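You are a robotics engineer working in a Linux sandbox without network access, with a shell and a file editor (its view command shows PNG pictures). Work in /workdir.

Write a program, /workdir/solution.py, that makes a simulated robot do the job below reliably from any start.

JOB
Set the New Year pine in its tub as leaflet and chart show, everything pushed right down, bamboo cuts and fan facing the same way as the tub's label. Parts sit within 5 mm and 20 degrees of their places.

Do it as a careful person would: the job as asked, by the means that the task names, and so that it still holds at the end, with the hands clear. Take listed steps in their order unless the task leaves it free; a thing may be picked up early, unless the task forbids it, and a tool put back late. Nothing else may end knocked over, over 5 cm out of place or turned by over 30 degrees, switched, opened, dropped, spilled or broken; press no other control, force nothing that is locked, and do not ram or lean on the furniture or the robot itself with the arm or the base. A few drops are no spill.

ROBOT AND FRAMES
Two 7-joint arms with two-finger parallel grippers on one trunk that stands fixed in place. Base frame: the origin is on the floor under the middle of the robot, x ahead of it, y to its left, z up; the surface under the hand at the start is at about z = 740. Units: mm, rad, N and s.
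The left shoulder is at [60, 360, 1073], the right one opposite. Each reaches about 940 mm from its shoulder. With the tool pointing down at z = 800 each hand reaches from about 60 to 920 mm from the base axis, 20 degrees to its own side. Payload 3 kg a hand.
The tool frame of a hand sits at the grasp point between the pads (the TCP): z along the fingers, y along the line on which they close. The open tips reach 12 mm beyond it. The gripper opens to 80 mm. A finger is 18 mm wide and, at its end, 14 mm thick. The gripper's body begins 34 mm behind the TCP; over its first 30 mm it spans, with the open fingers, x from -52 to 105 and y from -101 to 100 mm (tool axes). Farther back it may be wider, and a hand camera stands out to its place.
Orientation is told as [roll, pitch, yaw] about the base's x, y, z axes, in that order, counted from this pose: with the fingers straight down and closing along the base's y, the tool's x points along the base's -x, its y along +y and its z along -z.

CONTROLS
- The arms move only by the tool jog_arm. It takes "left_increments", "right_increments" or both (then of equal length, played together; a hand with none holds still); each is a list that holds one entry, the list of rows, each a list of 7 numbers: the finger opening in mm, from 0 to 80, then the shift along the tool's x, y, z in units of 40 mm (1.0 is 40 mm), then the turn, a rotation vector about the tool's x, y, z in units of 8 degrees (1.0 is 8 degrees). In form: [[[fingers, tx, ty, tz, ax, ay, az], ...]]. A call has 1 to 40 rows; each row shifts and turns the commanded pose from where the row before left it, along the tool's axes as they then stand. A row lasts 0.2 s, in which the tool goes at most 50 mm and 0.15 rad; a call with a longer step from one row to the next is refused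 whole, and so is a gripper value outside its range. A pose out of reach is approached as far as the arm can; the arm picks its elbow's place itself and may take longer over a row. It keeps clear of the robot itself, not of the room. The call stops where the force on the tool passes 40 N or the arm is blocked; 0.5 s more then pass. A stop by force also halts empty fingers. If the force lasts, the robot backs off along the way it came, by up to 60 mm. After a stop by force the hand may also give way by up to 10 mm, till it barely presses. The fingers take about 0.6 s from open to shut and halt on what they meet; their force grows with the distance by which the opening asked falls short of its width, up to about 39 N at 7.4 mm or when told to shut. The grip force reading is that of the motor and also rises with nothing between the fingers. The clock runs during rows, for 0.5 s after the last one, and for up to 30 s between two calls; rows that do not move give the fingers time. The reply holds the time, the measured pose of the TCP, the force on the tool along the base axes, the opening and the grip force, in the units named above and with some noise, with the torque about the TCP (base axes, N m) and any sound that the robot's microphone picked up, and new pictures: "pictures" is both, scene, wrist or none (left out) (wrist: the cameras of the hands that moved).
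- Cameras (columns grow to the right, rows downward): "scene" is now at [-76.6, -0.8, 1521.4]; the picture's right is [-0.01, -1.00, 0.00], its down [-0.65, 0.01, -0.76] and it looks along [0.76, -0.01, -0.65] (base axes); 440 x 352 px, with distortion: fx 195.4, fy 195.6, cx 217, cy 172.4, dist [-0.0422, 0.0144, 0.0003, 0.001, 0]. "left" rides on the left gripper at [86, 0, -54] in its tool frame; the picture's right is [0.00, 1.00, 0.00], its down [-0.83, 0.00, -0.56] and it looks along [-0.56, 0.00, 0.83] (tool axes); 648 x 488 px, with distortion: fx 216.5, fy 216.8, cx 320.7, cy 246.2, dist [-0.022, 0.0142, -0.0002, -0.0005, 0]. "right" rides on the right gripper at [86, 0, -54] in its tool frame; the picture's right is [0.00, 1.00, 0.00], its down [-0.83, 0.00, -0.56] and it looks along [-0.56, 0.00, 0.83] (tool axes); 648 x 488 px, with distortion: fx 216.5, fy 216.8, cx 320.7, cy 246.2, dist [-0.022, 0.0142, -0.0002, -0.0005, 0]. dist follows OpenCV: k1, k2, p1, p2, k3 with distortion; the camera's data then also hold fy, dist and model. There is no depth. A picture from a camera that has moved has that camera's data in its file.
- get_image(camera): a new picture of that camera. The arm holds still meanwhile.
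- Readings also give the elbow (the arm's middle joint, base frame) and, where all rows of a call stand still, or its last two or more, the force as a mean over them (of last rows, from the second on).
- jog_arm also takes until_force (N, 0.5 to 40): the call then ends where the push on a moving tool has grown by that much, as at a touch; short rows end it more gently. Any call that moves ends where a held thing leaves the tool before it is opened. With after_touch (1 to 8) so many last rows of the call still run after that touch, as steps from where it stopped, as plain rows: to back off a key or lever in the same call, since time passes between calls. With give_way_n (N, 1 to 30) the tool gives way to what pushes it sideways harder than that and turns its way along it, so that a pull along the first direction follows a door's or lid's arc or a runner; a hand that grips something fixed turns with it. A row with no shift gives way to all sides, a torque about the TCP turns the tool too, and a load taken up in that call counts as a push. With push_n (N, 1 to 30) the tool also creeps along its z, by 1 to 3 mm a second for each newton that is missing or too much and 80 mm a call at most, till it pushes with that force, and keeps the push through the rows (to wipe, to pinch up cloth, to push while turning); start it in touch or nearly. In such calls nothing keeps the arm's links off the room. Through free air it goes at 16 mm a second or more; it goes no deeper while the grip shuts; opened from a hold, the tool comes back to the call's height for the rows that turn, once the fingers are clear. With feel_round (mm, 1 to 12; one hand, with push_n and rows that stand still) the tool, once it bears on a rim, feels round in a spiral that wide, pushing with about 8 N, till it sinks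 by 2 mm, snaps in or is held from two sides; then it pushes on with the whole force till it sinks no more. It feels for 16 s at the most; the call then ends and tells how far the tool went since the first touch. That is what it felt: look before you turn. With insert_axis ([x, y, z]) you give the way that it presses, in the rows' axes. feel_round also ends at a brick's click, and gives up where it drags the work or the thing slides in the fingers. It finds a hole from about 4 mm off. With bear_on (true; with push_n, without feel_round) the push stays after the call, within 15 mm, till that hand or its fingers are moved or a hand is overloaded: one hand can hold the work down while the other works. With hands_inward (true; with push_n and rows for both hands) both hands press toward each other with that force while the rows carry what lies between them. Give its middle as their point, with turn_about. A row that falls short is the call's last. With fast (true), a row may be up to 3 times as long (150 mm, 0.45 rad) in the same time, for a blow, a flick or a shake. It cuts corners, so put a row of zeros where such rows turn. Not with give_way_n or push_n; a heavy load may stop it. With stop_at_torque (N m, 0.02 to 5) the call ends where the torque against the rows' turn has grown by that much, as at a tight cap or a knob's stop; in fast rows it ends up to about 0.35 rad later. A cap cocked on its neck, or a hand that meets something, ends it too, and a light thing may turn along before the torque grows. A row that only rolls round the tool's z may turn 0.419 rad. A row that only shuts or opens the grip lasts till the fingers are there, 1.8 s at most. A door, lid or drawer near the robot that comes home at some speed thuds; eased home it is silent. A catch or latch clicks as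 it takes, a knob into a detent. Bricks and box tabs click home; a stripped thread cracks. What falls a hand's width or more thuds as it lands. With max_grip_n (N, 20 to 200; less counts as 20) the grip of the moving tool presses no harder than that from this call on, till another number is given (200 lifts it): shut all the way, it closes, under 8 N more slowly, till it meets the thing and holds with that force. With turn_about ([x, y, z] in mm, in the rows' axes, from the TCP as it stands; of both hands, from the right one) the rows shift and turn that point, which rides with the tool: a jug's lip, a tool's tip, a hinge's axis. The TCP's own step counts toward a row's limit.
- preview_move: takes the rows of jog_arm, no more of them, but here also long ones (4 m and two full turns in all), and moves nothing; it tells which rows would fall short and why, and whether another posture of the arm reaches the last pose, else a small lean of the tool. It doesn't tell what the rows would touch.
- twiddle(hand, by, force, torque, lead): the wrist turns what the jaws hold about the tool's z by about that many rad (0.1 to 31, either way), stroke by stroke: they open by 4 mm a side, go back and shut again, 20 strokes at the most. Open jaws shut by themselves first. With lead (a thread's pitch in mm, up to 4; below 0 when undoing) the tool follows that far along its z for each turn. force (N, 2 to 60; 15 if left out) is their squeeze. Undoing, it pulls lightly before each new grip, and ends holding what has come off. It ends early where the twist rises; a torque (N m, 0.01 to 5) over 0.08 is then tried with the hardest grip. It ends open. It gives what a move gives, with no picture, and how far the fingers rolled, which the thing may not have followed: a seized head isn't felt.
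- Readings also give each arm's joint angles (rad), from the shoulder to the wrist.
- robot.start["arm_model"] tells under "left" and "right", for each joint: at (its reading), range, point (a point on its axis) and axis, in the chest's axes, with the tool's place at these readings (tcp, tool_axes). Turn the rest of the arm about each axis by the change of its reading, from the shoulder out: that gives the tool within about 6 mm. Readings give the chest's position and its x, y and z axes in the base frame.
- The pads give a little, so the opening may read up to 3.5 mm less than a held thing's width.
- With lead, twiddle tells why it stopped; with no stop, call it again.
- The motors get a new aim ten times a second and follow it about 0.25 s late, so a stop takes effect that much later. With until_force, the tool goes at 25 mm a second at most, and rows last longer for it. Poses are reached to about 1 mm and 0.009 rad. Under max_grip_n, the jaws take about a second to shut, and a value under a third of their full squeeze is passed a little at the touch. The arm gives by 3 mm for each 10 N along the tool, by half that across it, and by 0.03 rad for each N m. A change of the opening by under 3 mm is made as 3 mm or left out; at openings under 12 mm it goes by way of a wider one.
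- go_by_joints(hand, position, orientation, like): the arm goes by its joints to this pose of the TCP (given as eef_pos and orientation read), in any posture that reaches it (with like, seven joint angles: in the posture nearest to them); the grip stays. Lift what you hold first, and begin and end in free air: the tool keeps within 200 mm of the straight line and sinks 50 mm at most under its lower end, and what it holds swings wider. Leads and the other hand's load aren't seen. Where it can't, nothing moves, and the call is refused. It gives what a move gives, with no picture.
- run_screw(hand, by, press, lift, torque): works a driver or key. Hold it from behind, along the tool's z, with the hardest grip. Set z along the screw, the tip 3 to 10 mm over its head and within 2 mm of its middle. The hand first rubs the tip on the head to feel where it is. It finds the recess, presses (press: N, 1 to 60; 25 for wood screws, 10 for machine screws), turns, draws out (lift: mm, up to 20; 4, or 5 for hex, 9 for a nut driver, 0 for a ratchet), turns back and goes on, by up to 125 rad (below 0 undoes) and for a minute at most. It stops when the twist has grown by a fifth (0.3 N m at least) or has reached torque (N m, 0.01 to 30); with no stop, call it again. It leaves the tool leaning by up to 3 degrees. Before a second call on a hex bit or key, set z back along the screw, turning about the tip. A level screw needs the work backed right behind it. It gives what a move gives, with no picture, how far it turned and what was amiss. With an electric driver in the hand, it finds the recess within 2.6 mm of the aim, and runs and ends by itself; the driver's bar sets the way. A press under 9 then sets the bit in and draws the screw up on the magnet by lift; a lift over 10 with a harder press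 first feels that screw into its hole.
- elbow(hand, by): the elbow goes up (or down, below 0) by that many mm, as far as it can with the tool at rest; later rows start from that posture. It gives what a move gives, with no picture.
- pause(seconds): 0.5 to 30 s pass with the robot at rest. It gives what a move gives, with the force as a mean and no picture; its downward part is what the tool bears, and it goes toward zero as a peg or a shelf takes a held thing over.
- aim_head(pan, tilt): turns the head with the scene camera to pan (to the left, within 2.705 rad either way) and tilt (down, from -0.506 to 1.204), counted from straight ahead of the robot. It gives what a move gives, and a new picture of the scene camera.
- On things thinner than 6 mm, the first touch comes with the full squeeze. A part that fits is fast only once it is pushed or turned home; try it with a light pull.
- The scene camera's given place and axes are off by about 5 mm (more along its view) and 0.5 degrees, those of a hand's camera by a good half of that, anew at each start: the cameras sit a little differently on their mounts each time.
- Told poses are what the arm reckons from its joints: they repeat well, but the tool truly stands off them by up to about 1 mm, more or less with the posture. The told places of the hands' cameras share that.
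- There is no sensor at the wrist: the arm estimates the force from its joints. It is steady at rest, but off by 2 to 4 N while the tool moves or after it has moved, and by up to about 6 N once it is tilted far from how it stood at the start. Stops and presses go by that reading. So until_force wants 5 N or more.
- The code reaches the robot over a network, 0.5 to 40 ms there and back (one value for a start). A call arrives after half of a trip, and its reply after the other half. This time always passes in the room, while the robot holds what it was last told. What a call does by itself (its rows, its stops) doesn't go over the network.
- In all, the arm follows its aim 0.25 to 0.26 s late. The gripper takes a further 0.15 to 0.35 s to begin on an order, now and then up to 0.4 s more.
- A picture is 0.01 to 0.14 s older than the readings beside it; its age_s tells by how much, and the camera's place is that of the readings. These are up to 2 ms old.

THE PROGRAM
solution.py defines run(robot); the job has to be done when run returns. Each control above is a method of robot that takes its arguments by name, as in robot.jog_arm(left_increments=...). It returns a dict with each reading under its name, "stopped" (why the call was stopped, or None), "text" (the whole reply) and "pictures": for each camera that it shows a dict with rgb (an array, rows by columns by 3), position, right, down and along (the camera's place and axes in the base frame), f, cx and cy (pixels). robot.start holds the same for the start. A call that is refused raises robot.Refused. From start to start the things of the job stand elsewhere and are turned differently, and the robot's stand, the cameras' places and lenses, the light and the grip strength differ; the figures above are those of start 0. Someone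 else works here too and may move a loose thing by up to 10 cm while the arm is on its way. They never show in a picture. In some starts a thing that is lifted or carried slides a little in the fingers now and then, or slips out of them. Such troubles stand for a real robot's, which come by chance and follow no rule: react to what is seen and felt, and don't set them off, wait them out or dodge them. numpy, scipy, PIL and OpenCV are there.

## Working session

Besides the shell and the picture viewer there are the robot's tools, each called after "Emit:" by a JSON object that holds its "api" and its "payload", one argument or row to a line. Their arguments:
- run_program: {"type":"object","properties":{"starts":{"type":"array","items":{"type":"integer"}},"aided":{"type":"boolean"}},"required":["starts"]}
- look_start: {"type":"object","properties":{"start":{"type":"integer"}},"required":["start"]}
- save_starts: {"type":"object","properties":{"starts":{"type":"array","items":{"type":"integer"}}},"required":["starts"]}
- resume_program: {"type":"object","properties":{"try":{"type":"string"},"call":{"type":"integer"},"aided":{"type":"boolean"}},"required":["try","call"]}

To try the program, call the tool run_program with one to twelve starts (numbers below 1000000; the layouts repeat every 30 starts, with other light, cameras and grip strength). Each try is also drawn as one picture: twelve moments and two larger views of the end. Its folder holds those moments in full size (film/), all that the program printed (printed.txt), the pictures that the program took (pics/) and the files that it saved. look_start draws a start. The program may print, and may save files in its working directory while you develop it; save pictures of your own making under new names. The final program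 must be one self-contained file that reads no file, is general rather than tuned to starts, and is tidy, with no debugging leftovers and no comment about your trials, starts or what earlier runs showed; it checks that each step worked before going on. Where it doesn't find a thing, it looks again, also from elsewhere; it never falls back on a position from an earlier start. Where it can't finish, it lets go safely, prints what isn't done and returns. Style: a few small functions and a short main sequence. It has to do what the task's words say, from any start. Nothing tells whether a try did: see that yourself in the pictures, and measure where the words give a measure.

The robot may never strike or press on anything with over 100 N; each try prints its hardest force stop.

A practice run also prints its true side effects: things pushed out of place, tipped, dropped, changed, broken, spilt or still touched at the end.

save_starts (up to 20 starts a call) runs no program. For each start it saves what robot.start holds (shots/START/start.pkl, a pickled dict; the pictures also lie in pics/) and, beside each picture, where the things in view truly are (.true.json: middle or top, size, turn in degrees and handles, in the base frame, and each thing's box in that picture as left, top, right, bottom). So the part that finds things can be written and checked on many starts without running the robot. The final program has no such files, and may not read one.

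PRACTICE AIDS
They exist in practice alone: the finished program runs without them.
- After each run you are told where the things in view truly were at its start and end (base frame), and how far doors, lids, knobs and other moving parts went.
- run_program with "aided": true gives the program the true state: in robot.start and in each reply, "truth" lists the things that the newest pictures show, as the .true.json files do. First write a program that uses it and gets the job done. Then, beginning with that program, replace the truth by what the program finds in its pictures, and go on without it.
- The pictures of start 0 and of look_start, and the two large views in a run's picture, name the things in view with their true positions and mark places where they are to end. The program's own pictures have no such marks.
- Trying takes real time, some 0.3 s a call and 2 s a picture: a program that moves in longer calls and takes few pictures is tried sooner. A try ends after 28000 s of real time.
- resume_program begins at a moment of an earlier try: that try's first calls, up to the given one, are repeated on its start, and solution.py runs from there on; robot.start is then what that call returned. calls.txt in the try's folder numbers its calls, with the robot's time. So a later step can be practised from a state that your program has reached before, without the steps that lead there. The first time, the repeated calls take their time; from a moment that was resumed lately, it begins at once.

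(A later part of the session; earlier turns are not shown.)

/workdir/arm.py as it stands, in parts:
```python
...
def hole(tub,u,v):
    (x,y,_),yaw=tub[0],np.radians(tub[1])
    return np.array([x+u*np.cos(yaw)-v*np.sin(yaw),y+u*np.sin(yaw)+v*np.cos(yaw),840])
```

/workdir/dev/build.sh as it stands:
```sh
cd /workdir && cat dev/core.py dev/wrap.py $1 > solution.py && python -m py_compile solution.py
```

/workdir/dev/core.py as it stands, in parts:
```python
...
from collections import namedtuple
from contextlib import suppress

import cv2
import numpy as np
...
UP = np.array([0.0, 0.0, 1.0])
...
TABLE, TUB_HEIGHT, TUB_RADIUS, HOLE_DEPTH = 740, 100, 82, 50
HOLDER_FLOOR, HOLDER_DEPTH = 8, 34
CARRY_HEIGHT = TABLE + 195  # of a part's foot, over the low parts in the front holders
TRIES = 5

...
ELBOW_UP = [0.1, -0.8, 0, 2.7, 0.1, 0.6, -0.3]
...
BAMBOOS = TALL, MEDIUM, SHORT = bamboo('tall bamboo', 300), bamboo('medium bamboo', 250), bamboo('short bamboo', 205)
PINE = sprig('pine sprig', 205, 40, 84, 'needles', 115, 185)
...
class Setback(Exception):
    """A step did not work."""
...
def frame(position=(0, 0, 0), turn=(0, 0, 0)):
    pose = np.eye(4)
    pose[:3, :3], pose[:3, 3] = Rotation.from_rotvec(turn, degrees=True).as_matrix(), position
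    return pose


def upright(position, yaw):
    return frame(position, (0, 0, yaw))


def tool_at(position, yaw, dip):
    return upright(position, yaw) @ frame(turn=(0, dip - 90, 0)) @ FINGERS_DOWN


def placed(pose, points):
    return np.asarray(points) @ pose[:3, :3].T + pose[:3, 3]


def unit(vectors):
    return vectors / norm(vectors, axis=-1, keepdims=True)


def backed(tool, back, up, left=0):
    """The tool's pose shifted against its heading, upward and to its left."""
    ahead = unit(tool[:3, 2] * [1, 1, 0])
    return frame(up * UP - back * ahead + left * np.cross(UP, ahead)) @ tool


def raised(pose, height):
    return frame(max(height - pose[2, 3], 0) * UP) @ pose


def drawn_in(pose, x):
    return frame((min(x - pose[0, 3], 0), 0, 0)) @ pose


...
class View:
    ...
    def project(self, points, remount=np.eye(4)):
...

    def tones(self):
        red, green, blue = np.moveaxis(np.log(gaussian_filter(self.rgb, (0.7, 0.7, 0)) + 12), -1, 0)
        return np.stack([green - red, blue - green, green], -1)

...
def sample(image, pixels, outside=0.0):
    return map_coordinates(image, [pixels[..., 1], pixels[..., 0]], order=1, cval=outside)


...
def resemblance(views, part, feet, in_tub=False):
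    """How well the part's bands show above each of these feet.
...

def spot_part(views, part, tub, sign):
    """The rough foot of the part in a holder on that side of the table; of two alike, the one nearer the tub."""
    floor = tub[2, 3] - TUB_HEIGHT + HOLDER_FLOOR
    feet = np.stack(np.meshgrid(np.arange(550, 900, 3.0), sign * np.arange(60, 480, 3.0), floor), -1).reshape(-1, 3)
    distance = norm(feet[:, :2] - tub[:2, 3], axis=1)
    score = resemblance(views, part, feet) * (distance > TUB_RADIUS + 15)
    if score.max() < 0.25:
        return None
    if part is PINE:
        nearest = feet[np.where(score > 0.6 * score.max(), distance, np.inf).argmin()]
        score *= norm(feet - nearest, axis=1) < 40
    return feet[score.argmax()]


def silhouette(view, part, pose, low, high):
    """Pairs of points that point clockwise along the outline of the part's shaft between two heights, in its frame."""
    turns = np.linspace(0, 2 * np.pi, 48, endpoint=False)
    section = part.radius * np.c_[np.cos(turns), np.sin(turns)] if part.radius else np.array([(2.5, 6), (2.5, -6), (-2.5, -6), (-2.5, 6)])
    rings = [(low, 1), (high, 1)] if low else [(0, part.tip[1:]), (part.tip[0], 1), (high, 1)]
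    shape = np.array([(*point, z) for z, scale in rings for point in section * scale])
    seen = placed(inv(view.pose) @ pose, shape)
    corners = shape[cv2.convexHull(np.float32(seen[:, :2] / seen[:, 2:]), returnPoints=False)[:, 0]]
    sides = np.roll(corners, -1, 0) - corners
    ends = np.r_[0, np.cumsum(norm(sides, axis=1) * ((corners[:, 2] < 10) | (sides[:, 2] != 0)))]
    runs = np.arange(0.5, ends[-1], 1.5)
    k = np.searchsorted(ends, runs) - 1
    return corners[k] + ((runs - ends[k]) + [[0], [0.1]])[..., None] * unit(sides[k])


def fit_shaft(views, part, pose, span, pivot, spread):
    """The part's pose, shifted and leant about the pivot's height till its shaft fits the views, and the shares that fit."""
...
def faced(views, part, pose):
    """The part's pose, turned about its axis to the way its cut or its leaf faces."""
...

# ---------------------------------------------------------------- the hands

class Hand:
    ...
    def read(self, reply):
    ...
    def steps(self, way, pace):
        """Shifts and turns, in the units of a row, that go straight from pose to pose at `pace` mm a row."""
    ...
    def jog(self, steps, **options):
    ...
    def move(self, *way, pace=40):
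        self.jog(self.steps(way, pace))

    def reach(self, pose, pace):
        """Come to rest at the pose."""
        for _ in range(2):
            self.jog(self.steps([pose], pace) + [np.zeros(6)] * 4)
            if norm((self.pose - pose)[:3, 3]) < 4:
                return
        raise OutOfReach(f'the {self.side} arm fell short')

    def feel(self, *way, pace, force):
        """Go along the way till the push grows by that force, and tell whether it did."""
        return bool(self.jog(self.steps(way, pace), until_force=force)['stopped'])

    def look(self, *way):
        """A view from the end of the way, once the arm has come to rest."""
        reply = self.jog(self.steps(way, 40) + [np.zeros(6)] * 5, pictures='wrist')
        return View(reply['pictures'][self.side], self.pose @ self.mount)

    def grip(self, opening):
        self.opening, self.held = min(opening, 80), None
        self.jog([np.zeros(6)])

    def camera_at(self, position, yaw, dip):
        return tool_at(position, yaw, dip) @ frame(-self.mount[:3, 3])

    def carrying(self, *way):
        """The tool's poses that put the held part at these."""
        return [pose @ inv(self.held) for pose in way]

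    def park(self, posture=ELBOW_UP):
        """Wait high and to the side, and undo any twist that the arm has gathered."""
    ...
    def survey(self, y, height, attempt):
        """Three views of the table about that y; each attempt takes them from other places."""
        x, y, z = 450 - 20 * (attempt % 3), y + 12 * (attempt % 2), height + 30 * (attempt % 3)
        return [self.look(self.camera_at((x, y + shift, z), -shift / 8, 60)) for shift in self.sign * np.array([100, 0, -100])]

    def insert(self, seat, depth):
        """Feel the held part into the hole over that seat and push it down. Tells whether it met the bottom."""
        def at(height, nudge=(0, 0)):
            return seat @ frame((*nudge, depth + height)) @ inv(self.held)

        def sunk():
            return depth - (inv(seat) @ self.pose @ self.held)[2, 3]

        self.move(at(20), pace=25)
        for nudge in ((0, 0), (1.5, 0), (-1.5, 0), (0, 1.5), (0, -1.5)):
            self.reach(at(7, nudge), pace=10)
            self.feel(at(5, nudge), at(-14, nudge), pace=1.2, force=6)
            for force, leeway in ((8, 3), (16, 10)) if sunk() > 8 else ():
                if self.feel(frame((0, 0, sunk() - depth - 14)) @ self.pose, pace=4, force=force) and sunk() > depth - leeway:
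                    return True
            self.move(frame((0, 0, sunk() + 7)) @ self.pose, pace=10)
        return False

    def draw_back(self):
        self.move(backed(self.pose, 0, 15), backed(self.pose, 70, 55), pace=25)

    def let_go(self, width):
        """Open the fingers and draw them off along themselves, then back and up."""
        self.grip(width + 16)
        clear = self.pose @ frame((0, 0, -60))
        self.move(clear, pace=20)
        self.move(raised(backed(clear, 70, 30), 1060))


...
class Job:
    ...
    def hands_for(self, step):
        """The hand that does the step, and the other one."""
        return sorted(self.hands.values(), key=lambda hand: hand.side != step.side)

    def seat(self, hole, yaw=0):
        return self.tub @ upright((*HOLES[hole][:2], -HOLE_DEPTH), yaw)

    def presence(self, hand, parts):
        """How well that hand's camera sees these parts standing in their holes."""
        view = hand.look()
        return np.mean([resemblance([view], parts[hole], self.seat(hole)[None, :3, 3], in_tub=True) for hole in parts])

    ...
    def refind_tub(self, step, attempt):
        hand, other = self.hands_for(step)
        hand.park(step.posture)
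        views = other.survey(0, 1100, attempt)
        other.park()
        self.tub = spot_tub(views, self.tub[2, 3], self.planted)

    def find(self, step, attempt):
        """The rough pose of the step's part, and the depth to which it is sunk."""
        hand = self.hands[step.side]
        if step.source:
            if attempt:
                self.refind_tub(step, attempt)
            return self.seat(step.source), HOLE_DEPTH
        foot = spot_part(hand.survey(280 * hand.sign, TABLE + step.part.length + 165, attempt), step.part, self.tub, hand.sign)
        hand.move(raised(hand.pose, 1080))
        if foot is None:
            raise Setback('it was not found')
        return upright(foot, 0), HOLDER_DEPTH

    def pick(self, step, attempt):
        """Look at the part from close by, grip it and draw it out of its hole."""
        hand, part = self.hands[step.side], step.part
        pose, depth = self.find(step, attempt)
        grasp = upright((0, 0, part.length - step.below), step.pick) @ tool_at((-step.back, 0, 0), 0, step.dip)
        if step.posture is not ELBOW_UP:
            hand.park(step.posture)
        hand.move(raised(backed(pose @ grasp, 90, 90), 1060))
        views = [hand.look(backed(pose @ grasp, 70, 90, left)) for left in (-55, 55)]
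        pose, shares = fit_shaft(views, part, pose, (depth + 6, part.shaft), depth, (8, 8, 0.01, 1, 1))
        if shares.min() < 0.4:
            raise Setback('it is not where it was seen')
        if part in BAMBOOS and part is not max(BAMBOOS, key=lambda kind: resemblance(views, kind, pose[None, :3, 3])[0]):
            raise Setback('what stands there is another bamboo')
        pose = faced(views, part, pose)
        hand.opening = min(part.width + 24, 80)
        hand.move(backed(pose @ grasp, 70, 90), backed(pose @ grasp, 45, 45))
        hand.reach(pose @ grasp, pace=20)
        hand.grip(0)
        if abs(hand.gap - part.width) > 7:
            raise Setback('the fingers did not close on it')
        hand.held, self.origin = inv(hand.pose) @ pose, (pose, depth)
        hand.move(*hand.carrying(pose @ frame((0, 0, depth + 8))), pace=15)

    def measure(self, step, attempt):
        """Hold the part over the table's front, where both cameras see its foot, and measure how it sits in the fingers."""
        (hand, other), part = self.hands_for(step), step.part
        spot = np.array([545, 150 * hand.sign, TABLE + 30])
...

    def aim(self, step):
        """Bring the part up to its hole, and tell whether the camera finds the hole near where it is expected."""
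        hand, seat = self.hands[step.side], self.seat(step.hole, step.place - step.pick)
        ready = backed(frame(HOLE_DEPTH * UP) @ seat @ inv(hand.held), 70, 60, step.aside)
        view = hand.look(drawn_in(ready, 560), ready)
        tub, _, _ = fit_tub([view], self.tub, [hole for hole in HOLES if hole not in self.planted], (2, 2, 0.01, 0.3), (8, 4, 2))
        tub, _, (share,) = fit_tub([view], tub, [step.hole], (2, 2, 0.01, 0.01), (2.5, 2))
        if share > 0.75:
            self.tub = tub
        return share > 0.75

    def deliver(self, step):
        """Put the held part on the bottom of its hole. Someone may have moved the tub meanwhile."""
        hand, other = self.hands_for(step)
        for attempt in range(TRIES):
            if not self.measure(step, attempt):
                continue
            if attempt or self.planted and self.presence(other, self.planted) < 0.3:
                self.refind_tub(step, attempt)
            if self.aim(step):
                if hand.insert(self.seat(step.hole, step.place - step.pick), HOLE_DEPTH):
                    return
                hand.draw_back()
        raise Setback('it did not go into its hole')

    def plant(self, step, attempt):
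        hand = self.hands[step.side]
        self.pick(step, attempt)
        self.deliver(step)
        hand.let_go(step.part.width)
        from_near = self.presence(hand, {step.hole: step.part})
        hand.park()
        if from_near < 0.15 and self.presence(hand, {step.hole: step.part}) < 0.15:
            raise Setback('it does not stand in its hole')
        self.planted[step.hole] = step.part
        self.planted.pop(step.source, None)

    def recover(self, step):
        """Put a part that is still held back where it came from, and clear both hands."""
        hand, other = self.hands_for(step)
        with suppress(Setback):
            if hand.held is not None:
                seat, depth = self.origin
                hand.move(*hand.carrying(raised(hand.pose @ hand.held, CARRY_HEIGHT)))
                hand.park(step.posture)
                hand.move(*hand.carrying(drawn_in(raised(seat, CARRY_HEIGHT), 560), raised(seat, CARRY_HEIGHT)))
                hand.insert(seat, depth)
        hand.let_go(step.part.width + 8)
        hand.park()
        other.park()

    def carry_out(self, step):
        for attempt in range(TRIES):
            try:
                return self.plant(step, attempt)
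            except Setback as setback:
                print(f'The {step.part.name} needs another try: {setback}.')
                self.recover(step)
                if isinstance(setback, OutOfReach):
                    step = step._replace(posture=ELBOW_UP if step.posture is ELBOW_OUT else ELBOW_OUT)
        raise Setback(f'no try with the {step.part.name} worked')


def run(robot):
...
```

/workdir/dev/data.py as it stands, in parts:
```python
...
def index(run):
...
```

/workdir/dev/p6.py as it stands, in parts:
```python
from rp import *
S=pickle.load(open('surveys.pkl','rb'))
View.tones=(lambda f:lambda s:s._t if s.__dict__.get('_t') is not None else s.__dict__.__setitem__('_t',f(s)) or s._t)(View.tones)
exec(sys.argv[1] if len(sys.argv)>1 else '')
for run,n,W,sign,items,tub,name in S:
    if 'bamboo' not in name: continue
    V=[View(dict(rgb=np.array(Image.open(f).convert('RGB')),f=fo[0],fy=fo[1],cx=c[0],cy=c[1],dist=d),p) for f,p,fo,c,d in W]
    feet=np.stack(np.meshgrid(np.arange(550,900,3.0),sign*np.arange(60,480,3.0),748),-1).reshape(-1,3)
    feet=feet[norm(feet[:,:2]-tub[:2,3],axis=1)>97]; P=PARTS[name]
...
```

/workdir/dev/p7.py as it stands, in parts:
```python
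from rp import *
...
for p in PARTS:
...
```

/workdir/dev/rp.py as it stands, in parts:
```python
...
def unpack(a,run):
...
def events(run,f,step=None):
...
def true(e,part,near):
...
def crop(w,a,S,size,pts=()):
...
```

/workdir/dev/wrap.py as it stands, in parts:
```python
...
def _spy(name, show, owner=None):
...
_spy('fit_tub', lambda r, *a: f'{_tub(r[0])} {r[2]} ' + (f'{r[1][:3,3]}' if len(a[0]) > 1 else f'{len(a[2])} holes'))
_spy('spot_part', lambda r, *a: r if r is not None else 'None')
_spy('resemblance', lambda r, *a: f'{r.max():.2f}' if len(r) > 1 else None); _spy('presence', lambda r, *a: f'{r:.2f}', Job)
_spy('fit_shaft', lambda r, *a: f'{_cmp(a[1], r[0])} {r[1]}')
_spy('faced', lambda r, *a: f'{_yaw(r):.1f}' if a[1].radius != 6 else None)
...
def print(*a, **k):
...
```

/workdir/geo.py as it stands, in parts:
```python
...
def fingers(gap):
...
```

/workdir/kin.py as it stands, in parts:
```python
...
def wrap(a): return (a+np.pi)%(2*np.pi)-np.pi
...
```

View /tmp/a.png

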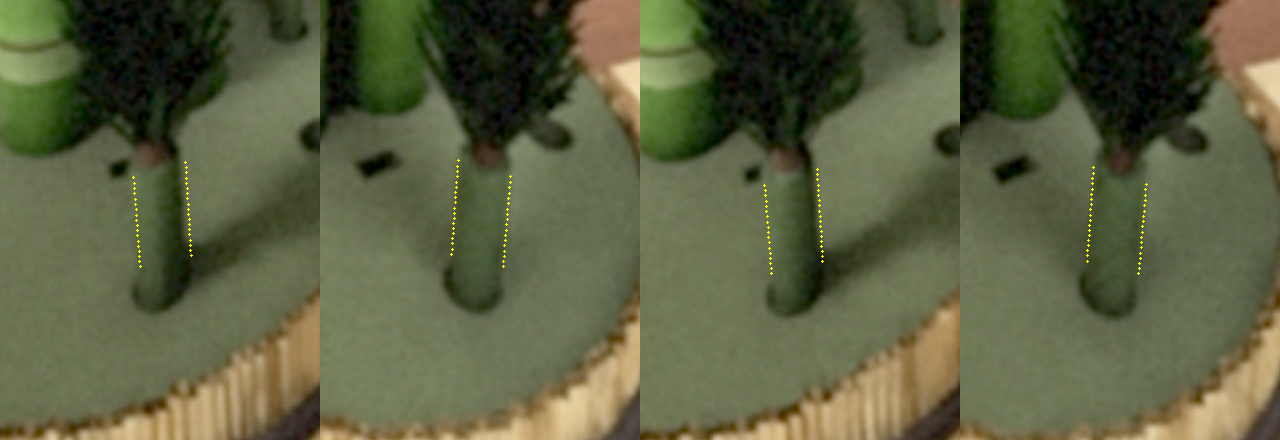

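```bash
cd /workdir && python - <<'EOF'
s=open('dev/core.py').read()
def rep(a,b):
    global s
    assert s.count(a)==1,(s.count(a),a); s=s.replace(a,b)
def between(a,b,new):
    global s
    i=s.index(a); j=s.index(b,i); s=s[:i]+new+s[j:]
rep("from contextlib import suppress\n","from contextlib import suppress\nfrom functools import cached_property\n")
rep("    def tones(self):\n","    @cached_property\n    def tones(self):\n")
s=s.replace("tones()","tones")
rep("TRIES = 5","TRIES = 6")
between("def spot_part(","def silhouette(",'''def spot_part(views, part, tub, y):
    """How well the best place about that y resembles the standing part, and its foot; of two alike, the one nearer the tub."""
    floor = tub[2, 3] - TUB_HEIGHT + HOLDER_FLOOR
    feet = np.stack(np.meshgrid(np.arange(540, 900, 3.0), y + np.arange(-210, 211, 3.0), floor), -1).reshape(-1, 3)
    distance = norm(feet[:, :2] - tub[:2, 3], axis=1)
    score = resemblance(views, part, feet) * (distance > TUB_RADIUS + 15)
    if part is PINE:
        nearest = feet[np.where(score > 0.6 * score.max(), distance, np.inf).argmin()]
        score *= norm(feet - nearest, axis=1) < 40
    return score.max(), feet[score.argmax()]


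''')
rep('''# ---------------------------------------------------------------- the hands
''','''def grain(view, part, pose, heights):
    """How the tones change along the part at these heights, as a unit vector."""
    spots = np.stack(np.meshgrid(-part.width / 4, np.linspace(-0.3, 0.3, 11) * part.width, heights), -1)[:, 0]
    tones = np.array([sample(view.tones[..., k], view.project(placed(pose, spots))).mean(0) for k in range(3)])
    return unit((tones[:, 6:] - tones[:, :-6]).ravel())


# ---------------------------------------------------------------- the hands
''')
between("    def insert(self, seat, depth):","    def draw_back(",'''    def pull_out(self, part, pose, depth):
        """Grip the part that stands at this pose and draw it out of its hole. Tells how far it slid in the fingers."""
        self.grip(0)
        if abs(self.gap - part.width) > 7:
            raise Setback('the fingers did not close on it')
        self.held = inv(self.pose) @ pose
        level = inv(self.held)[2, 3]
        heights = np.arange(max(level - 110, 40), min(level + 25, part.length - 3))
        before = grain(self.look(), part, pose, heights)
        view = self.look(*self.carrying(pose @ frame((0, 0, depth + 8))), pace=15)
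        slide = max(range(-5, 40), key=lambda slide: before @ grain(view, part, self.pose @ self.held, heights - slide))
        self.held = self.held @ frame(-slide * UP)
        return slide

    def height_over(self, seat):
        return (inv(seat) @ self.pose @ self.held)[2, 3]

    def push_down(self, seat):
        """Push the held part down the hole that it is in, and tell whether it met the seat."""
        return any(self.feel(frame((0, 0, -self.height_over(seat) - 14)) @ self.pose, pace=4, force=force)
                   and self.height_over(seat) < leeway for force, leeway in ((8, 3), (16, 10)))

    def insert(self, seat, depth):
        """Feel the held part into the hole over that seat and push it down. Tells whether it met the seat."""
        def at(height, nudge=(0, 0)):
            return seat @ frame((*nudge, depth + height)) @ inv(self.held)

        self.move(at(20), pace=25)
        if self.feel(at(7), pace=4, force=8):
            return False
        for nudge in ((0, 0), (1.5, 0), (-1.5, 0), (0, 1.5), (0, -1.5)):
            self.reach(at(7, nudge), pace=10)
            self.feel(at(5, nudge), at(-14, nudge), pace=1.2, force=6)
            if self.height_over(seat) < depth - 8 and self.push_down(seat):
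                return True
            self.move(frame((0, 0, depth + 7 - self.height_over(seat))) @ self.pose, pace=10)
        return False

''')
rep('''    def look(self, *way):''','''    def look(self, *way, pace=40):''')
rep("self.jog(self.steps(way, 40) + [np.zeros(6)] * 5","self.jog(self.steps(way, pace) + [np.zeros(6)] * 5")
between("    def find(self, step, attempt):","    def aim(self, step):",'''    def find(self, step, attempt):
        """The rough pose of the step's part, and the depth to which it is sunk. Later attempts also search the middle."""
        hand = self.hands[step.side]
        if step.source:
            if attempt:
                self.refind_tub(step, attempt)
            return self.seat(step.source), HOLE_DEPTH
        spots = [spot_part(hand.survey(y, TABLE + step.part.length + 165, attempt), step.part, self.tub, y)
                 for y in ((40 * hand.sign, 280 * hand.sign) if attempt > 1 else (280 * hand.sign,))]
        score, foot = max(spots, key=lambda spot: spot[0])
        hand.move(raised(hand.pose, 1080))
        if score < 0.25:
            raise Setback('it was not found')
        return upright(foot, 0), HOLDER_DEPTH

    def inspect(self, step, attempt, pose, depth):
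        """The pose of the step's part, from two views close by."""
        hand, part, grasp = self.hands[step.side], step.part, grasp_of(step)
        hand.move(raised(backed(pose @ grasp, 90, 90), 1060))
        views = [hand.look(backed(pose @ grasp, 70, 90, side * (55 - 4 * attempt))) for side in (-1, 1)]
        pose, shares = fit_shaft(views, part, pose, (depth + 6, part.shaft), depth, (8, 8, 0.01, 1, 1))
        if shares.min() < 0.4:
            raise Setback('it is not where it was seen')
        if part in BAMBOOS and part is not max(BAMBOOS, key=lambda kind: resemblance(views, kind, pose[None, :3, 3])[0]):
            raise Setback('what stands there is another bamboo')
        return faced(views, part, pose)

    def pick(self, step, attempt):
        hand = self.hands[step.side]
        pose, depth = self.find(step, attempt)
        if step.posture is not ELBOW_UP:
            hand.park(step.posture)
        pose = self.inspect(step, attempt, pose, depth)
        grasp, self.origin = pose @ grasp_of(step), (pose, depth)
        hand.opening = min(step.part.width + 24, 80)
        hand.move(backed(grasp, 70, 90), backed(grasp, 45, 45))
        hand.reach(grasp, pace=20)
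        if hand.pull_out(step.part, pose, depth) > 9:
            if hand.push_down(pose):
                hand.grip(step.part.width + 24)
            raise Setback('it slid in the fingers')

    def measure(self, step, attempt):
        """Hold the part over the table's front, where both cameras see its foot, and measure how it sits in the fingers."""
        (hand, other), part = self.hands_for(step), step.part
        spot = np.array([545, 150 * hand.sign, TABLE + 30])
        lean = frame(turn=(0, 60 - step.dip, 0)) @ upright((0, 0, 0), -step.pick)  # spares the wrist, so near the body
        high, over = raised(hand.pose @ hand.held, CARRY_HEIGHT), frame(spot + 125 * UP) @ lean
        view = hand.look(*hand.carrying(high, raised(over, CARRY_HEIGHT), frame(spot) @ lean))
        yaw = (70 - 6 * attempt) * hand.sign
        side_view = other.look(other.camera_at(placed(upright(spot, yaw), (-260, 0, 170)), yaw, 55))
        other.park()
        fits = [fit_shaft([view, side_view], part, hand.pose @ hand.held @ frame(-slide * UP), (0, min(part.shaft - 20, 80)),
                          part.length - step.below, (1, 1, 4, 1.5, 1.5)) for slide in (0, 12, 24)]
        pose, shares = max(fits, key=lambda fit: fit[1].sum())
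        if shares.min() > 0.4:
            hand.held = inv(hand.pose) @ pose
        hand.move(*hand.carrying(over))
        return shares.min() > 0.4

''')
rep('''def backed(tool,''','''def grasp_of(step):
    """The tool's pose in the part's frame."""
    return upright((0, 0, step.part.length - step.below), step.pick) @ tool_at((-step.back, 0, 0), 0, step.dip)


def backed(tool,''')
between("    def deliver(self, step):","    def plant(",'''    def deliver(self, step):
        """Put the held part on the bottom of its hole. Someone may have moved the tub meanwhile."""
        hand, other = self.hands_for(step)
        for attempt in range(TRIES):
            if not self.measure(step, attempt):
                continue
            if step.part in BAMBOOS and (inv(hand.held) - grasp_of(step))[2, 3] > 15:
                raise Setback('the fingers have slid up to its cut, where it may turn')
            if attempt or self.planted and self.presence(other, self.planted) < 0.3:
                self.refind_tub(step, attempt)
            if self.aim(step):
                if hand.insert(self.seat(step.hole, step.place - step.pick), HOLE_DEPTH):
                    return
                hand.draw_back()
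        raise Setback('it did not go into its hole')

''')
between("    def recover(self, step):","    def carry_out(",'''    def put_back(self, step):
        """Put the held part into the hole that it came from."""
        hand, (seat, depth) = self.hands[step.side], self.origin
        hand.move(*hand.carrying(raised(hand.pose @ hand.held, CARRY_HEIGHT)))
        hand.park(step.posture)
        for attempt in range(TRIES):
            if self.measure(step, attempt):
                hand.move(*hand.carrying(drawn_in(raised(seat, CARRY_HEIGHT), 560), raised(seat, CARRY_HEIGHT)))
                if hand.insert(seat, depth):
                    return

    def recover(self, step):
        """Free the hand and clear both hands."""
        hand, other = self.hands_for(step)
        for _ in range(2):
            with suppress(Setback):
                if hand.held is not None:
                    self.put_back(step)
                break
        hand.let_go(step.part.width + 8)
        hand.park()
        other.park()

''')
open('dev/core.py','w').write(s)
w=open('dev/wrap.py').read()
w=w.replace("_spy('spot_part', lambda r, *a: r if r is not None else 'None')","_spy('spot_part', lambda r, *a: r[1]); _spy('pull_out', lambda r, *a: f'slide {r}', Hand)")
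open('dev/wrap.py','w').write(w)
EOF
sed -i 's/^View.tones=.*$//' dev/p6.py dev/p7.py dev/p8.py dev/p9.py; sh dev/build.sh; cat > dev/f2.py <<'EOF'
from rp import *
from multiprocessing import Pool
def one(run):
    out=[]
    for e in events(run,'fit_shaft'):
        if e['args'][3][0]>0: continue
        a=unpack(e['args'],run); V,part,pose=a[:3]
        F=[fit_shaft(V,part,pose@frame(-s*UP),*a[3:]) for s in (0,12,24)]
        z=[-(inv(pose)@f[0])[2,3] for f in F]; sh=[f[1].sum() for f in F]; j=int(np.argmax(sh))
        t=None
        if e['truth']:
            c=placed(F[j][0],(0,0,part.length/2)); t=(c-true(e,part,c)['centre'])[2]
        gap=sh[j]-max([q for q,y in zip(sh,z) if abs(y-z[j])>3]+[0])
        out.append((run[-3:],e['step'],j,round(z[j],1),round(z[0],1),round(gap,2),t))
    return out
R=sum(Pool(2).map(one,sorted(glob.glob('../runs/027_*12[1258]')+glob.glob('../runs/027_*126')+glob.glob('../runs/020_*48')+glob.glob('../runs/022_*3[46]')+glob.glob('../runs/023_*6[01]')+glob.glob('../runs/023_*7[26]'))),[])
print(len(R),'chosen',np.bincount([r[2] for r in R]))
for r in R:
    if abs(r[3]-r[4])>1.5 or r[5]<0.12 or (r[6] is not None and abs(r[6])>3): print(r)
EOF
cd dev && time OMP_NUM_THREADS=1 OPENBLAS_NUM_THREADS=1 python f2.py | sed 's/np.float64//g'
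```

```text
111 chosen [82 23  6]
('t36', 5, 1, (20.5), (16.2), (0.15), (-2.0570359249056764))
('t61', 6, 0, (-0.1), (-0.1), (0.17), (4.051229857334533))
('121', 0, 0, (11.1), (11.1), (0.02), None)
('125', 0, 0, (11.2), (11.2), (0.01), None)
('126', 0, 1, (23.0), (11.7), (0.03), None)
real	0m23.306s
user	0m40.238s
sys	0m0.611s
```

```bash
cd /workdir/dev && cat > f3.py <<'EOF'
from rp import *
ims=[]
for s in (121,125,126,120):
    run=f'../runs/027_start{s}'; e=[e for e in events(run,'fit_shaft',[0]) if e['args'][3][0]==0][0]
    a=unpack(e['args'],run); V,part,pose=a[:3]; pts=[]
    for k,col in zip((0,12,24,30),((255,0,0),(0,255,255),(255,255,0),(255,0,255))):
        p,sh=fit_shaft(V,part,pose@frame(-k*UP),*a[3:]); print(s,k,(inv(pose)@p)[:3,3],sh)
        if k in (0,24): pts.append((p,col))
    w=V[1]; ims.append(crop(w,w.project(placed(pose,(0,0,10))),4,(70,110),[(w.project(placed(p,silhouette(w,part,p,*a[3])[0])),col) for p,col in pts]))
Image.fromarray(np.hstack(ims)).save('/tmp/a.png')
EOF
python f3.py
```

```text
121 0 [ -1.5    6.08 -11.07] [0.54 0.82]
121 12 [ -1.59   6.56 -28.92] [0.32 1.  ]
121 24 [ -1.43   6.81 -29.29] [0.34 1.  ]
121 30 [ -1.39   6.85 -29.4 ] [0.34 1.  ]
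125 0 [ -2.91  -0.46 -11.21] [0.69 0.83]
125 12 [ -3.27  -0.56 -30.08] [0.5 1. ]
125 24 [ -3.22  -0.5  -30.3 ] [0.51 1.  ]
125 30 [ -3.2   -0.46 -30.4 ] [0.51 1.  ]
126 0 [ -0.85  -1.57 -11.68] [0.66 0.83]
126 12 [ -1.1   -1.67 -22.96] [0.52 1.  ]
126 24 [ -1.06  -1.62 -23.31] [0.52 1.  ]
126 30 [ -1.04  -1.59 -23.46] [0.52 1.  ]
120 0 [-1.91 -1.39  1.07] [0.74 1.  ]
120 12 [-1.88 -1.36  0.87] [0.75 1.  ]
120 24 [-1.86 -1.33  0.59] [0.76 1.  ]
120 30 [ -2.49  -2.27 -33.5 ] [0.45 0.55]
```

View /tmp/a.png

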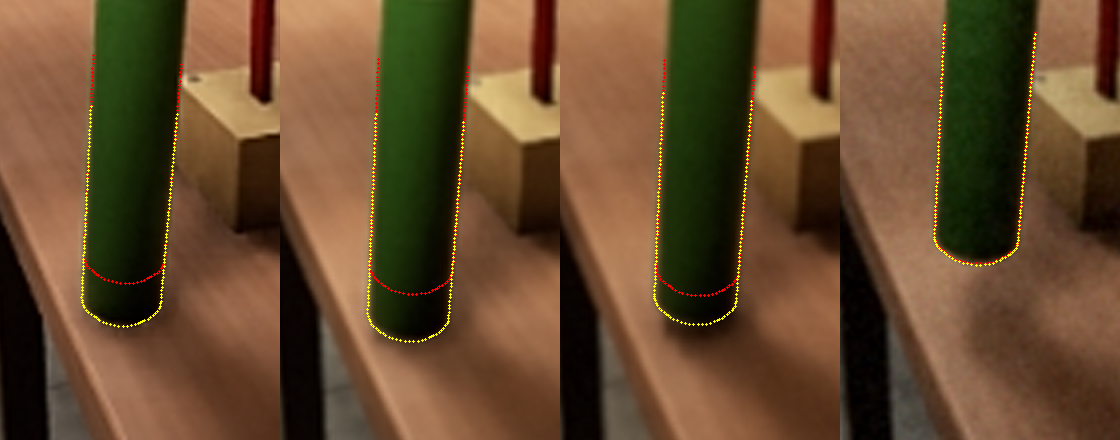

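```bash
cd /workdir && python - <<'EOF'
s=open('dev/core.py').read()
def rep(a,b):
    global s
    assert s.count(a)==1,(s.count(a),a); s=s.replace(a,b)
rep("""        pose, shares = max(fits, key=lambda fit: fit[1].sum())
        if shares.min() > 0.4:
            hand.held = inv(hand.pose) @ pose
        hand.move(*hand.carrying(over))
        return shares.min() > 0.4
""","""        pose, shares = max(fits, key=lambda fit: fit[1] @ (1, 3))  # the side view tells best where the part ends
        if shares.mean() > 0.55:
            hand.held = inv(hand.pose) @ pose
        hand.move(*hand.carrying(over))
        return shares.mean() > 0.55
""")
open('dev/core.py','w').write(s)
EOF
cd dev && sed -i 's/sh=\[f\[1\].sum() for f in F\]/sh=[f[1]@(1,3) for f in F]/; s/round(gap,2),t))/round(gap,2),t,F[j][1].round(2)))/; s/r\[5\]<0.12/r[5]<0.2 or r[7].mean()<0.7/' f2.py && OMP_NUM_THREADS=1 OPENBLAS_NUM_THREADS=1 python f2.py | sed 's/np.float64//g'; cd .. && sed -i "s/_spy('fit_shaft', lambda r, \*a: f'{_cmp(a\[1\], r\[0\])} {r\[1\]}')/_spy('fit_shaft', lambda r, *a: f'{_cmp(a[1], r[0])} {r[1]}')/" dev/wrap.py && sh dev/build.sh && cp dev/core.py dev/core_v5a.py
```

```text
111 chosen [81 22  8]
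('t36', 5, 1, (20.5), (16.2), (0.15), (-2.0570359249056764), array([1.  , 0.96]))
('t61', 6, 0, (-0.1), (-0.1), (0.21), (4.051229857334533), array([0.92, 0.86]))
('121', 0, 2, (29.3), (11.1), (0.34), None, array([0.34, 1.  ]))
('125', 0, 2, (30.3), (11.2), (0.33), None, array([0.51, 1.  ]))
('126', 0, 1, (23.0), (11.7), (0.37), None, array([0.52, 1.  ]))
```

Emit:
{"api": "run_program", "payload": {
  "starts": [121,124,125,126,43,48],
  "aided": true
}}

```text
start 121: the program ran to its end; ended at 684 s after 321 calls; force stops 0; side effects: none; picture: runs/030_start121/film.png
truly, at the start (base frame, mm): straw tub middle [700.0, 25.0, 790.0], turned -89.0 degrees; tall bamboo middle [770.0, 360.0, 898.0], turned -90.0 degrees; medium bamboo middle [770.0, 200.0, 873.0], turned -90.0 degrees; short bamboo middle [770.0, 280.0, 850.0], turned -90.0 degrees; pine sprig middle [772.0, -199.0, 851.0], turned -90.0 degrees; pine sprig middle [770.0, -358.0, 851.0], turned -90.0 degrees; gold fan middle [629.0, 220.0, 815.0], turned -90.0 degrees; plum blossom sprig middle [770.0, -280.0, 839.0], turned -90.0 degrees; red berry sprig middle [630.0, -220.0, 829.0], turned -90.0 degrees; purple rosette middle [630.0, -320.0, 796.0], turned -90.0 degrees
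truly, at the end (base frame, mm): straw tub middle [700.0, 25.0, 790.0], turned -89.0 degrees; tall bamboo middle [746.0, 26.0, 940.0], turned -90.0 degrees; medium bamboo middle [712.0, 44.0, 915.0], turned -86.0 degrees; short bamboo middle [712.0, 7.0, 892.0], turned -90.0 degrees; pine sprig middle [721.0, -33.0, 892.0], turned -80.0 degrees; pine sprig middle [721.0, 82.0, 893.0], turned -85.0 degrees; gold fan middle [685.0, 25.0, 857.0], turned -90.0 degrees; plum blossom sprig middle [672.0, 77.0, 881.0], turned -87.0 degrees; red berry sprig middle [673.0, -27.0, 871.0], turned -81.0 degrees; purple rosette middle [644.0, 25.0, 838.0], turned -98.0 degrees
The New Year pine is set up.

start 124: the program ran to its end; ended at 727 s after 335 calls; force stops 0; side effects: none; picture: runs/030_start124/film.png
truly, at the start (base frame, mm): straw tub middle [757.0, 31.0, 790.0], turned -80.0 degrees; tall bamboo middle [770.0, 360.0, 898.0], turned -90.0 degrees; medium bamboo middle [770.0, 200.0, 873.0], turned -90.0 degrees; short bamboo middle [770.0, 280.0, 850.0], turned -90.0 degrees; pine sprig middle [772.0, -199.0, 851.0], turned -90.0 degrees; pine sprig middle [770.0, -358.0, 851.0], turned -90.0 degrees; gold fan middle [629.0, 220.0, 815.0], turned -90.0 degrees; plum blossom sprig middle [770.0, -280.0, 839.0], turned -90.0 degrees; red berry sprig middle [630.0, -220.0, 829.0], turned -90.0 degrees; purple rosette middle [630.0, -320.0, 796.0], turned -90.0 degrees
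truly, at the end (base frame, mm): straw tub middle [757.0, 31.0, 790.0], turned -80.0 degrees; tall bamboo middle [802.0, 40.0, 940.0], turned -80.0 degrees; medium bamboo middle [765.0, 52.0, 915.0], turned -81.0 degrees; short bamboo middle [772.0, 16.0, 892.0], turned -78.0 degrees; pine sprig middle [786.0, -26.0, 893.0], turned -70.0 degrees; pine sprig middle [766.0, 92.0, 892.0], turned -87.0 degrees; gold fan middle [741.0, 28.0, 857.0], turned -80.0 degrees; plum blossom sprig middle [721.0, 80.0, 882.0], turned -73.0 degrees; red berry sprig middle [738.0, -25.0, 871.0], turned -72.0 degrees; purple rosette middle [701.0, 21.0, 838.0], turned -90.0 degrees
The New Year pine is set up.

start 125: the program ran to its end; ended at 789 s after 363 calls; force stops 0; side effects: none; picture: runs/030_start125/film.png
truly, at the start (base frame, mm): straw tub middle [701.0, 27.0, 790.0], turned -56.0 degrees; tall bamboo middle [770.0, 360.0, 898.0], turned -90.0 degrees; medium bamboo middle [770.0, 200.0, 873.0], turned -90.0 degrees; short bamboo middle [770.0, 280.0, 850.0], turned -90.0 degrees; pine sprig middle [772.0, -199.0, 851.0], turned -90.0 degrees; pine sprig middle [770.0, -358.0, 851.0], turned -90.0 degrees; gold fan middle [629.0, 220.0, 815.0], turned -90.0 degrees; plum blossom sprig middle [770.0, -280.0, 839.0], turned -90.0 degrees; red berry sprig middle [630.0, -220.0, 829.0], turned -90.0 degrees; purple rosette middle [630.0, -320.0, 796.0], turned -90.0 degrees
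truly, at the end (base frame, mm): straw tub middle [701.0, 27.0, 790.0], turned -56.0 degrees; tall bamboo middle [739.0, 52.0, 940.0], turned -58.0 degrees; medium bamboo middle [700.0, 49.0, 915.0], turned -53.0 degrees; short bamboo middle [721.0, 19.0, 892.0], turned -54.0 degrees; pine sprig middle [751.0, -12.0, 892.0], turned -46.0 degrees; pine sprig middle [684.0, 87.0, 892.0], turned -58.0 degrees; gold fan middle [687.0, 17.0, 857.0], turned -56.0 degrees; plum blossom sprig middle [648.0, 54.0, 881.0], turned -55.0 degrees; red berry sprig middle [706.0, -33.0, 871.0], turned -48.0 degrees; purple rosette middle [653.0, -4.0, 838.0], turned -63.0 degrees
The New Year pine is set up.

start 126: the program ran to its end; ended at 712 s after 324 calls; force stops 0; side effects: none; picture: runs/030_start126/film.png
truly, at the start (base frame, mm): straw tub middle [724.0, -18.0, 790.0], turned -59.0 degrees; tall bamboo middle [770.0, 360.0, 898.0], turned -90.0 degrees; medium bamboo middle [770.0, 200.0, 873.0], turned -90.0 degrees; short bamboo middle [770.0, 280.0, 850.0], turned -90.0 degrees; pine sprig middle [772.0, -199.0, 851.0], turned -90.0 degrees; pine sprig middle [770.0, -358.0, 851.0], turned -90.0 degrees; gold fan middle [629.0, 220.0, 815.0], turned -90.0 degrees; plum blossom sprig middle [770.0, -280.0, 839.0], turned -90.0 degrees; red berry sprig middle [630.0, -220.0, 829.0], turned -90.0 degrees; purple rosette middle [630.0, -320.0, 796.0], turned -90.0 degrees
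truly, at the end (base frame, mm): straw tub middle [724.0, -18.0, 790.0], turned -59.0 degrees; tall bamboo middle [763.0, 7.0, 940.0], turned -60.0 degrees; medium bamboo middle [725.0, 5.0, 915.0], turned -59.0 degrees; short bamboo middle [743.0, -27.0, 892.0], turned -61.0 degrees; pine sprig middle [772.0, -58.0, 892.0], turned -50.0 degrees; pine sprig middle [711.0, 42.0, 892.0], turned -68.0 degrees; gold fan middle [709.0, -26.0, 857.0], turned -59.0 degrees; plum blossom sprig middle [673.0, 13.0, 882.0], turned -52.0 degrees; red berry sprig middle [726.0, -76.0, 871.0], turned -51.0 degrees; purple rosette middle [676.0, -46.0, 838.0], turned -69.0 degrees
The New Year pine is set up.

start 43: the program ran to its end; ended at 220 s after 124 calls; force stops 0; side effects: none; picture: runs/030_start43/film.png
truly, at the start (base frame, mm): straw tub middle [717.0, -18.0, 790.0], turned -101.0 degrees; tall bamboo middle [770.0, 360.0, 898.0], turned -90.0 degrees; medium bamboo middle [770.0, 200.0, 873.0], turned -90.0 degrees; short bamboo middle [770.0, 280.0, 850.0], turned -90.0 degrees; pine sprig middle [772.0, -199.0, 851.0], turned -90.0 degrees; pine sprig middle [770.0, -358.0, 851.0], turned -90.0 degrees; gold fan middle [629.0, 220.0, 815.0], turned -90.0 degrees; plum blossom sprig middle [770.0, -280.0, 839.0], turned -90.0 degrees; red berry sprig middle [630.0, -220.0, 829.0], turned -90.0 degrees; purple rosette middle [630.0, -320.0, 796.0], turned -90.0 degrees
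truly, at the end (base frame, mm): straw tub middle [717.0, -18.0, 790.0], turned -101.0 degrees; tall bamboo middle [653.0, 130.0, 755.0], turned 157.0 degrees; medium bamboo middle [770.0, 200.0, 873.0], turned -90.0 degrees; short bamboo middle [770.0, 280.0, 850.0], turned -90.0 degrees; pine sprig middle [772.0, -199.0, 851.0], turned -90.0 degrees; pine sprig middle [770.0, -358.0, 851.0], turned -90.0 degrees; gold fan middle [628.0, 220.0, 815.0], turned -90.0 degrees; plum blossom sprig middle [770.0, -280.0, 839.0], turned -90.0 degrees; red berry sprig middle [630.0, -220.0, 829.0], turned -90.0 degrees; purple rosette middle [630.0, -320.0, 796.0], turned -90.0 degrees
The tall bamboo needs another try: it slipped out of the fingers.
The tall bamboo needs another try: it is not where it was seen.
The tall bamboo needs another try: it is not where it was seen.
The tall bamboo needs another try: it is not where it was seen.
The tall bamboo needs another try: it is not where it was seen.
The tall bamboo needs another try: it is not where it was seen.
Stopped: no try with the tall bamboo worked. Not planted: tall bamboo, short bamboo, medium bamboo, pine sprig, gold fan, purple rosette, red berry sprig, plum blossom sprig.

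start 48: the program ran to its end; ended at 737 s after 344 calls; force stops 0; side effects: none; picture: runs/030_start48/film.png
truly, at the start (base frame, mm): straw tub middle [725.0, 38.0, 790.0], turned -94.0 degrees; tall bamboo middle [770.0, 360.0, 898.0], turned -90.0 degrees; medium bamboo middle [770.0, 200.0, 873.0], turned -90.0 degrees; short bamboo middle [770.0, 280.0, 850.0], turned -90.0 degrees; pine sprig middle [772.0, -199.0, 851.0], turned -90.0 degrees; pine sprig middle [770.0, -358.0, 851.0], turned -90.0 degrees; gold fan middle [629.0, 220.0, 815.0], turned -90.0 degrees; plum blossom sprig middle [770.0, -280.0, 839.0], turned -90.0 degrees; red berry sprig middle [630.0, -220.0, 829.0], turned -90.0 degrees; purple rosette middle [630.0, -320.0, 796.0], turned -90.0 degrees
truly, at the end (base frame, mm): straw tub middle [725.0, 38.0, 790.0], turned -94.0 degrees; tall bamboo middle [771.0, 34.0, 940.0], turned -95.0 degrees; medium bamboo middle [739.0, 56.0, 915.0], turned -94.0 degrees; short bamboo middle [736.0, 18.0, 892.0], turned -90.0 degrees; pine sprig middle [742.0, -22.0, 892.0], turned -84.0 degrees; pine sprig middle [751.0, 93.0, 893.0], turned -98.0 degrees; gold fan middle [709.0, 39.0, 857.0], turned -94.0 degrees; plum blossom sprig middle [701.0, 91.0, 882.0], turned -89.0 degrees; red berry sprig middle [696.0, -11.0, 872.0], turned -86.0 degrees; purple rosette middle [669.0, 41.0, 838.0], turned -103.0 degrees
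The tall bamboo needs another try: it slid in the fingers.
The New Year pine is set up.
```

```bash
cd /workdir && python dev/sum.py runs/030_* | cut -c1-170; for s in 121 124 125 126 48; do echo "$s: $(grep pull_out runs/030_start$s/dev.txt | awk '{printf "%s ",$4}') | $(grep 'measure foot' runs/030_start$s/dev.txt | sed 's/.*off \[//; s/\].*//' | awk '{printf "%.0f ",-$3}')"; done; sed -n 6,20p runs/030_start43/dev.txt | cut -c1-170; sed -n 6,14p runs/022_start43/dev.txt | cut -c1-170; awk '/===== 2/{f=1} /===== 3/{f=0} f' runs/030_start125/dev.txt | cut -c1-150 | head -50
```

```text
030_start121 0.2 0.7 0.4 0.8 3.2 3.1 0.3 1.1 0.7 1.1 | res 0.42 fit 0.13 touch 1111111111
030_start124 1.1 1.2 0.9 2.6 1.8 0.9 0.3 0.9 0.7 2.8 | res 0.42 fit 0.34 touch 3111141112
030_start125 0.7 0.9 0.6 0.7 1.0 0.8 1.3 1.7 1.6 1.0 | res 0.46 fit 0.4 touch 11111111121
      320 refind_tub REFIND
030_start126 1.4 1.2 1.0 0.7 1.0 1.0 1.3 1.0 1.4 1.0 | res 0.4 fit 0.36 touch 2111111111
030_start43 | res 0.3 fit 0.07 touch 0
      35 STOP stopped in row 10 (left hand): the held thing left the tool; the commanded pose is now the [
      35 SOUND heard: thud
      !!! The tall bamboo needs another try: it slipped out of the fingers.
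      36 SOUND heard: thud
      !!! The tall bamboo needs another try: it is not where it was seen.
      !!! The tall bamboo needs another try: it is not where it was seen.
      !!! The tall bamboo needs another try: it is not where it was seen.
      !!! The tall bamboo needs another try: it is not where it was seen.
      !!! The tall bamboo needs another try: it is not where it was seen.
      !!! Stopped: no try with the tall bamboo worked. Not planted: tall bamboo, short bamboo, medium bamb
030_start48 0.8 0.9 0.8 1.3 1.0 3.2 0.1 1.0 2.8 1.0 | res 0.41 fit 0.34 touch 1111112121
      !!! The tall bamboo needs another try: it slid in the fingers.
121: 0 0 0 0 0 0 0 0 0 0  | -0 0 -1 1 -1 2 -0 -1 -1 -1 
124: 0 0 0 0 0 0 0 0 0 0  | 0 -1 -1 -2 -3 -6 -0 1 -1 -3 
125: 0 0 0 0 2 0 0 0 0 0  | -0 2 -1 0 -2 -0 7 3 -0 16 -0 
126: 0 0 0 0 0 -1 0 0 0 0  | -1 1 -2 0 0 1 -0 0 -2 1 
48: 29 0 0 0 0 0 0 0 0 0 1  | -1 1 -0 -3 -2 0 5 -1 -2 -1 
===== 0 tall bamboo left 56.5
    25 resemblance 0.82 
    25 spot_part [774.   361.   749.06] 
    29 fit_shaft foot [772.49 359.31 749.06] lean [-0.61 -0.04] yaw -0.0 | mid-true [ 0.89 -0.79  1.06] tilt 0 yaw 0.0 [0.74 0.84] 
    29 faced -0.0 
    34 pull_out slide 0 
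    34 pick foot off [0.75 0.07 0.43] lean [-0.17  0.04] gap 29.2 
    35 STOP stopped in row 10 (left hand): the held thing left the tool; the commanded pose is now the [2.7, 0.4, -0.6]
    35 SOUND heard: thud
!!! The tall bamboo needs another try: it slipped out of the fingers.
    36 SOUND heard: thud
    45 resemblance 0.35 
    45 spot_part [675.   253.   749.06] 
    49 fit_shaft foot [673.41 265.93 749.07] lean [ 0.76 -1.08] yaw 0.0 | mid-true [ 22.38 133.12 144.03] tilt 90 yaw 247.0 [0.25 0.34] 
!!! The tall bamboo needs another try: it is not where it was seen.
===== 0 tall bamboo left 54.8
    25 resemblance 0.83 
    25 spot_part [772.  360.  748.4] 
    29 fit_shaft foot [772.28 358.8  748.4 ] lean [-0.66  0.02] yaw 0.0 | mid-true [ 0.55 -1.14  0.39] tilt 0 yaw 0.0 [0.75 0.83] 
    29 faced 0.0 
    33 pick foot off [0.12 0.05 0.76] lean [-0.07 -0.1 ] gap 29.2 
    34 STOP stopped in row 14 (left hand): the held thing left the tool; the commanded pose is now the [1.6, -0.2, -0.1]
    34 SOUND heard: thud
!!! The tall bamboo needs another try: it slipped out of the fingers.
===== 2 medium bamboo left 180.5
    84 resemblance 0.81 
    84 spot_part [771.   199.   748.23] 
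    88 fit_shaft foot [771.57 199.12 748.23] lean [-0.67  0.34] yaw 0.0 | mid-true [ 0.11 -0.13  0.22] tilt 0 yaw 0.0 [0.9  0.89] 
    88 faced 1.0 
    93 pull_out slide 0 
    93 pick foot off [-0.39 -0.09  0.79] lean [-0.08 -0.16] gap 29.3 
    97 fit_shaft foot [543.56 149.88 770.7 ] lean [8.51 0.13] yaw 30.1 | mid-true [-0.87 -0.83  0.31] tilt 9 yaw 32.0 [0.85 1.  ] 
    97 fit_shaft foot [543.57 149.9  770.48] lean [8.48 0.11] yaw 30.1 | mid-true [-0.93 -0.85  0.1 ] tilt 9 yaw 32.0 [0.86 1.  ] 
    97 fit_shaft foot [543.58 149.91 770.28] lean [8.45 0.11] yaw 30.1 | mid-true [-0.99 -0.85 -0.08] tilt 9 yaw 32.0 [0.87 1.  ] 
    98 measure foot off [-1.35  0.1   0.66] lean [ 0.44 -0.15] gap 28.9 
    99 presence 0.79 
    100 fit_tub [ 0.14 -0.49  0.23 -0.08] [0.84] 7 holes 
    100 fit_tub [ 0.06 -0.5   0.23 -0.08] [1.] 1 holes 
    101 free [ 0.33 -0.72 69.57] [-0.37  0.04] [-1.9, -3.1, -2.5]
    102 free [ 0.04 -0.11 57.54] [0.32 0.11] [0.1, -1.5, -1.6]
    103 free [-0.83  0.72 57.14] [ 0.07 -0.11] [0.5, -1.4, 0.2]
    104 free [-0.15 -0.24 37.04] [ 0.12 -0.14] [0.5, -3.3, 0.4]
    105 touch [ 1.52 -1.21 -0.14] [-0.19  0.14] [-0.2, -2.0, 1.5]
    109 presence 0.81 
    END [-0.6  -0.05  0.  ] tilt 0 yaw 3.0 [790.0, 1040.0] tub [701.0, 27.0] 34.0
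```

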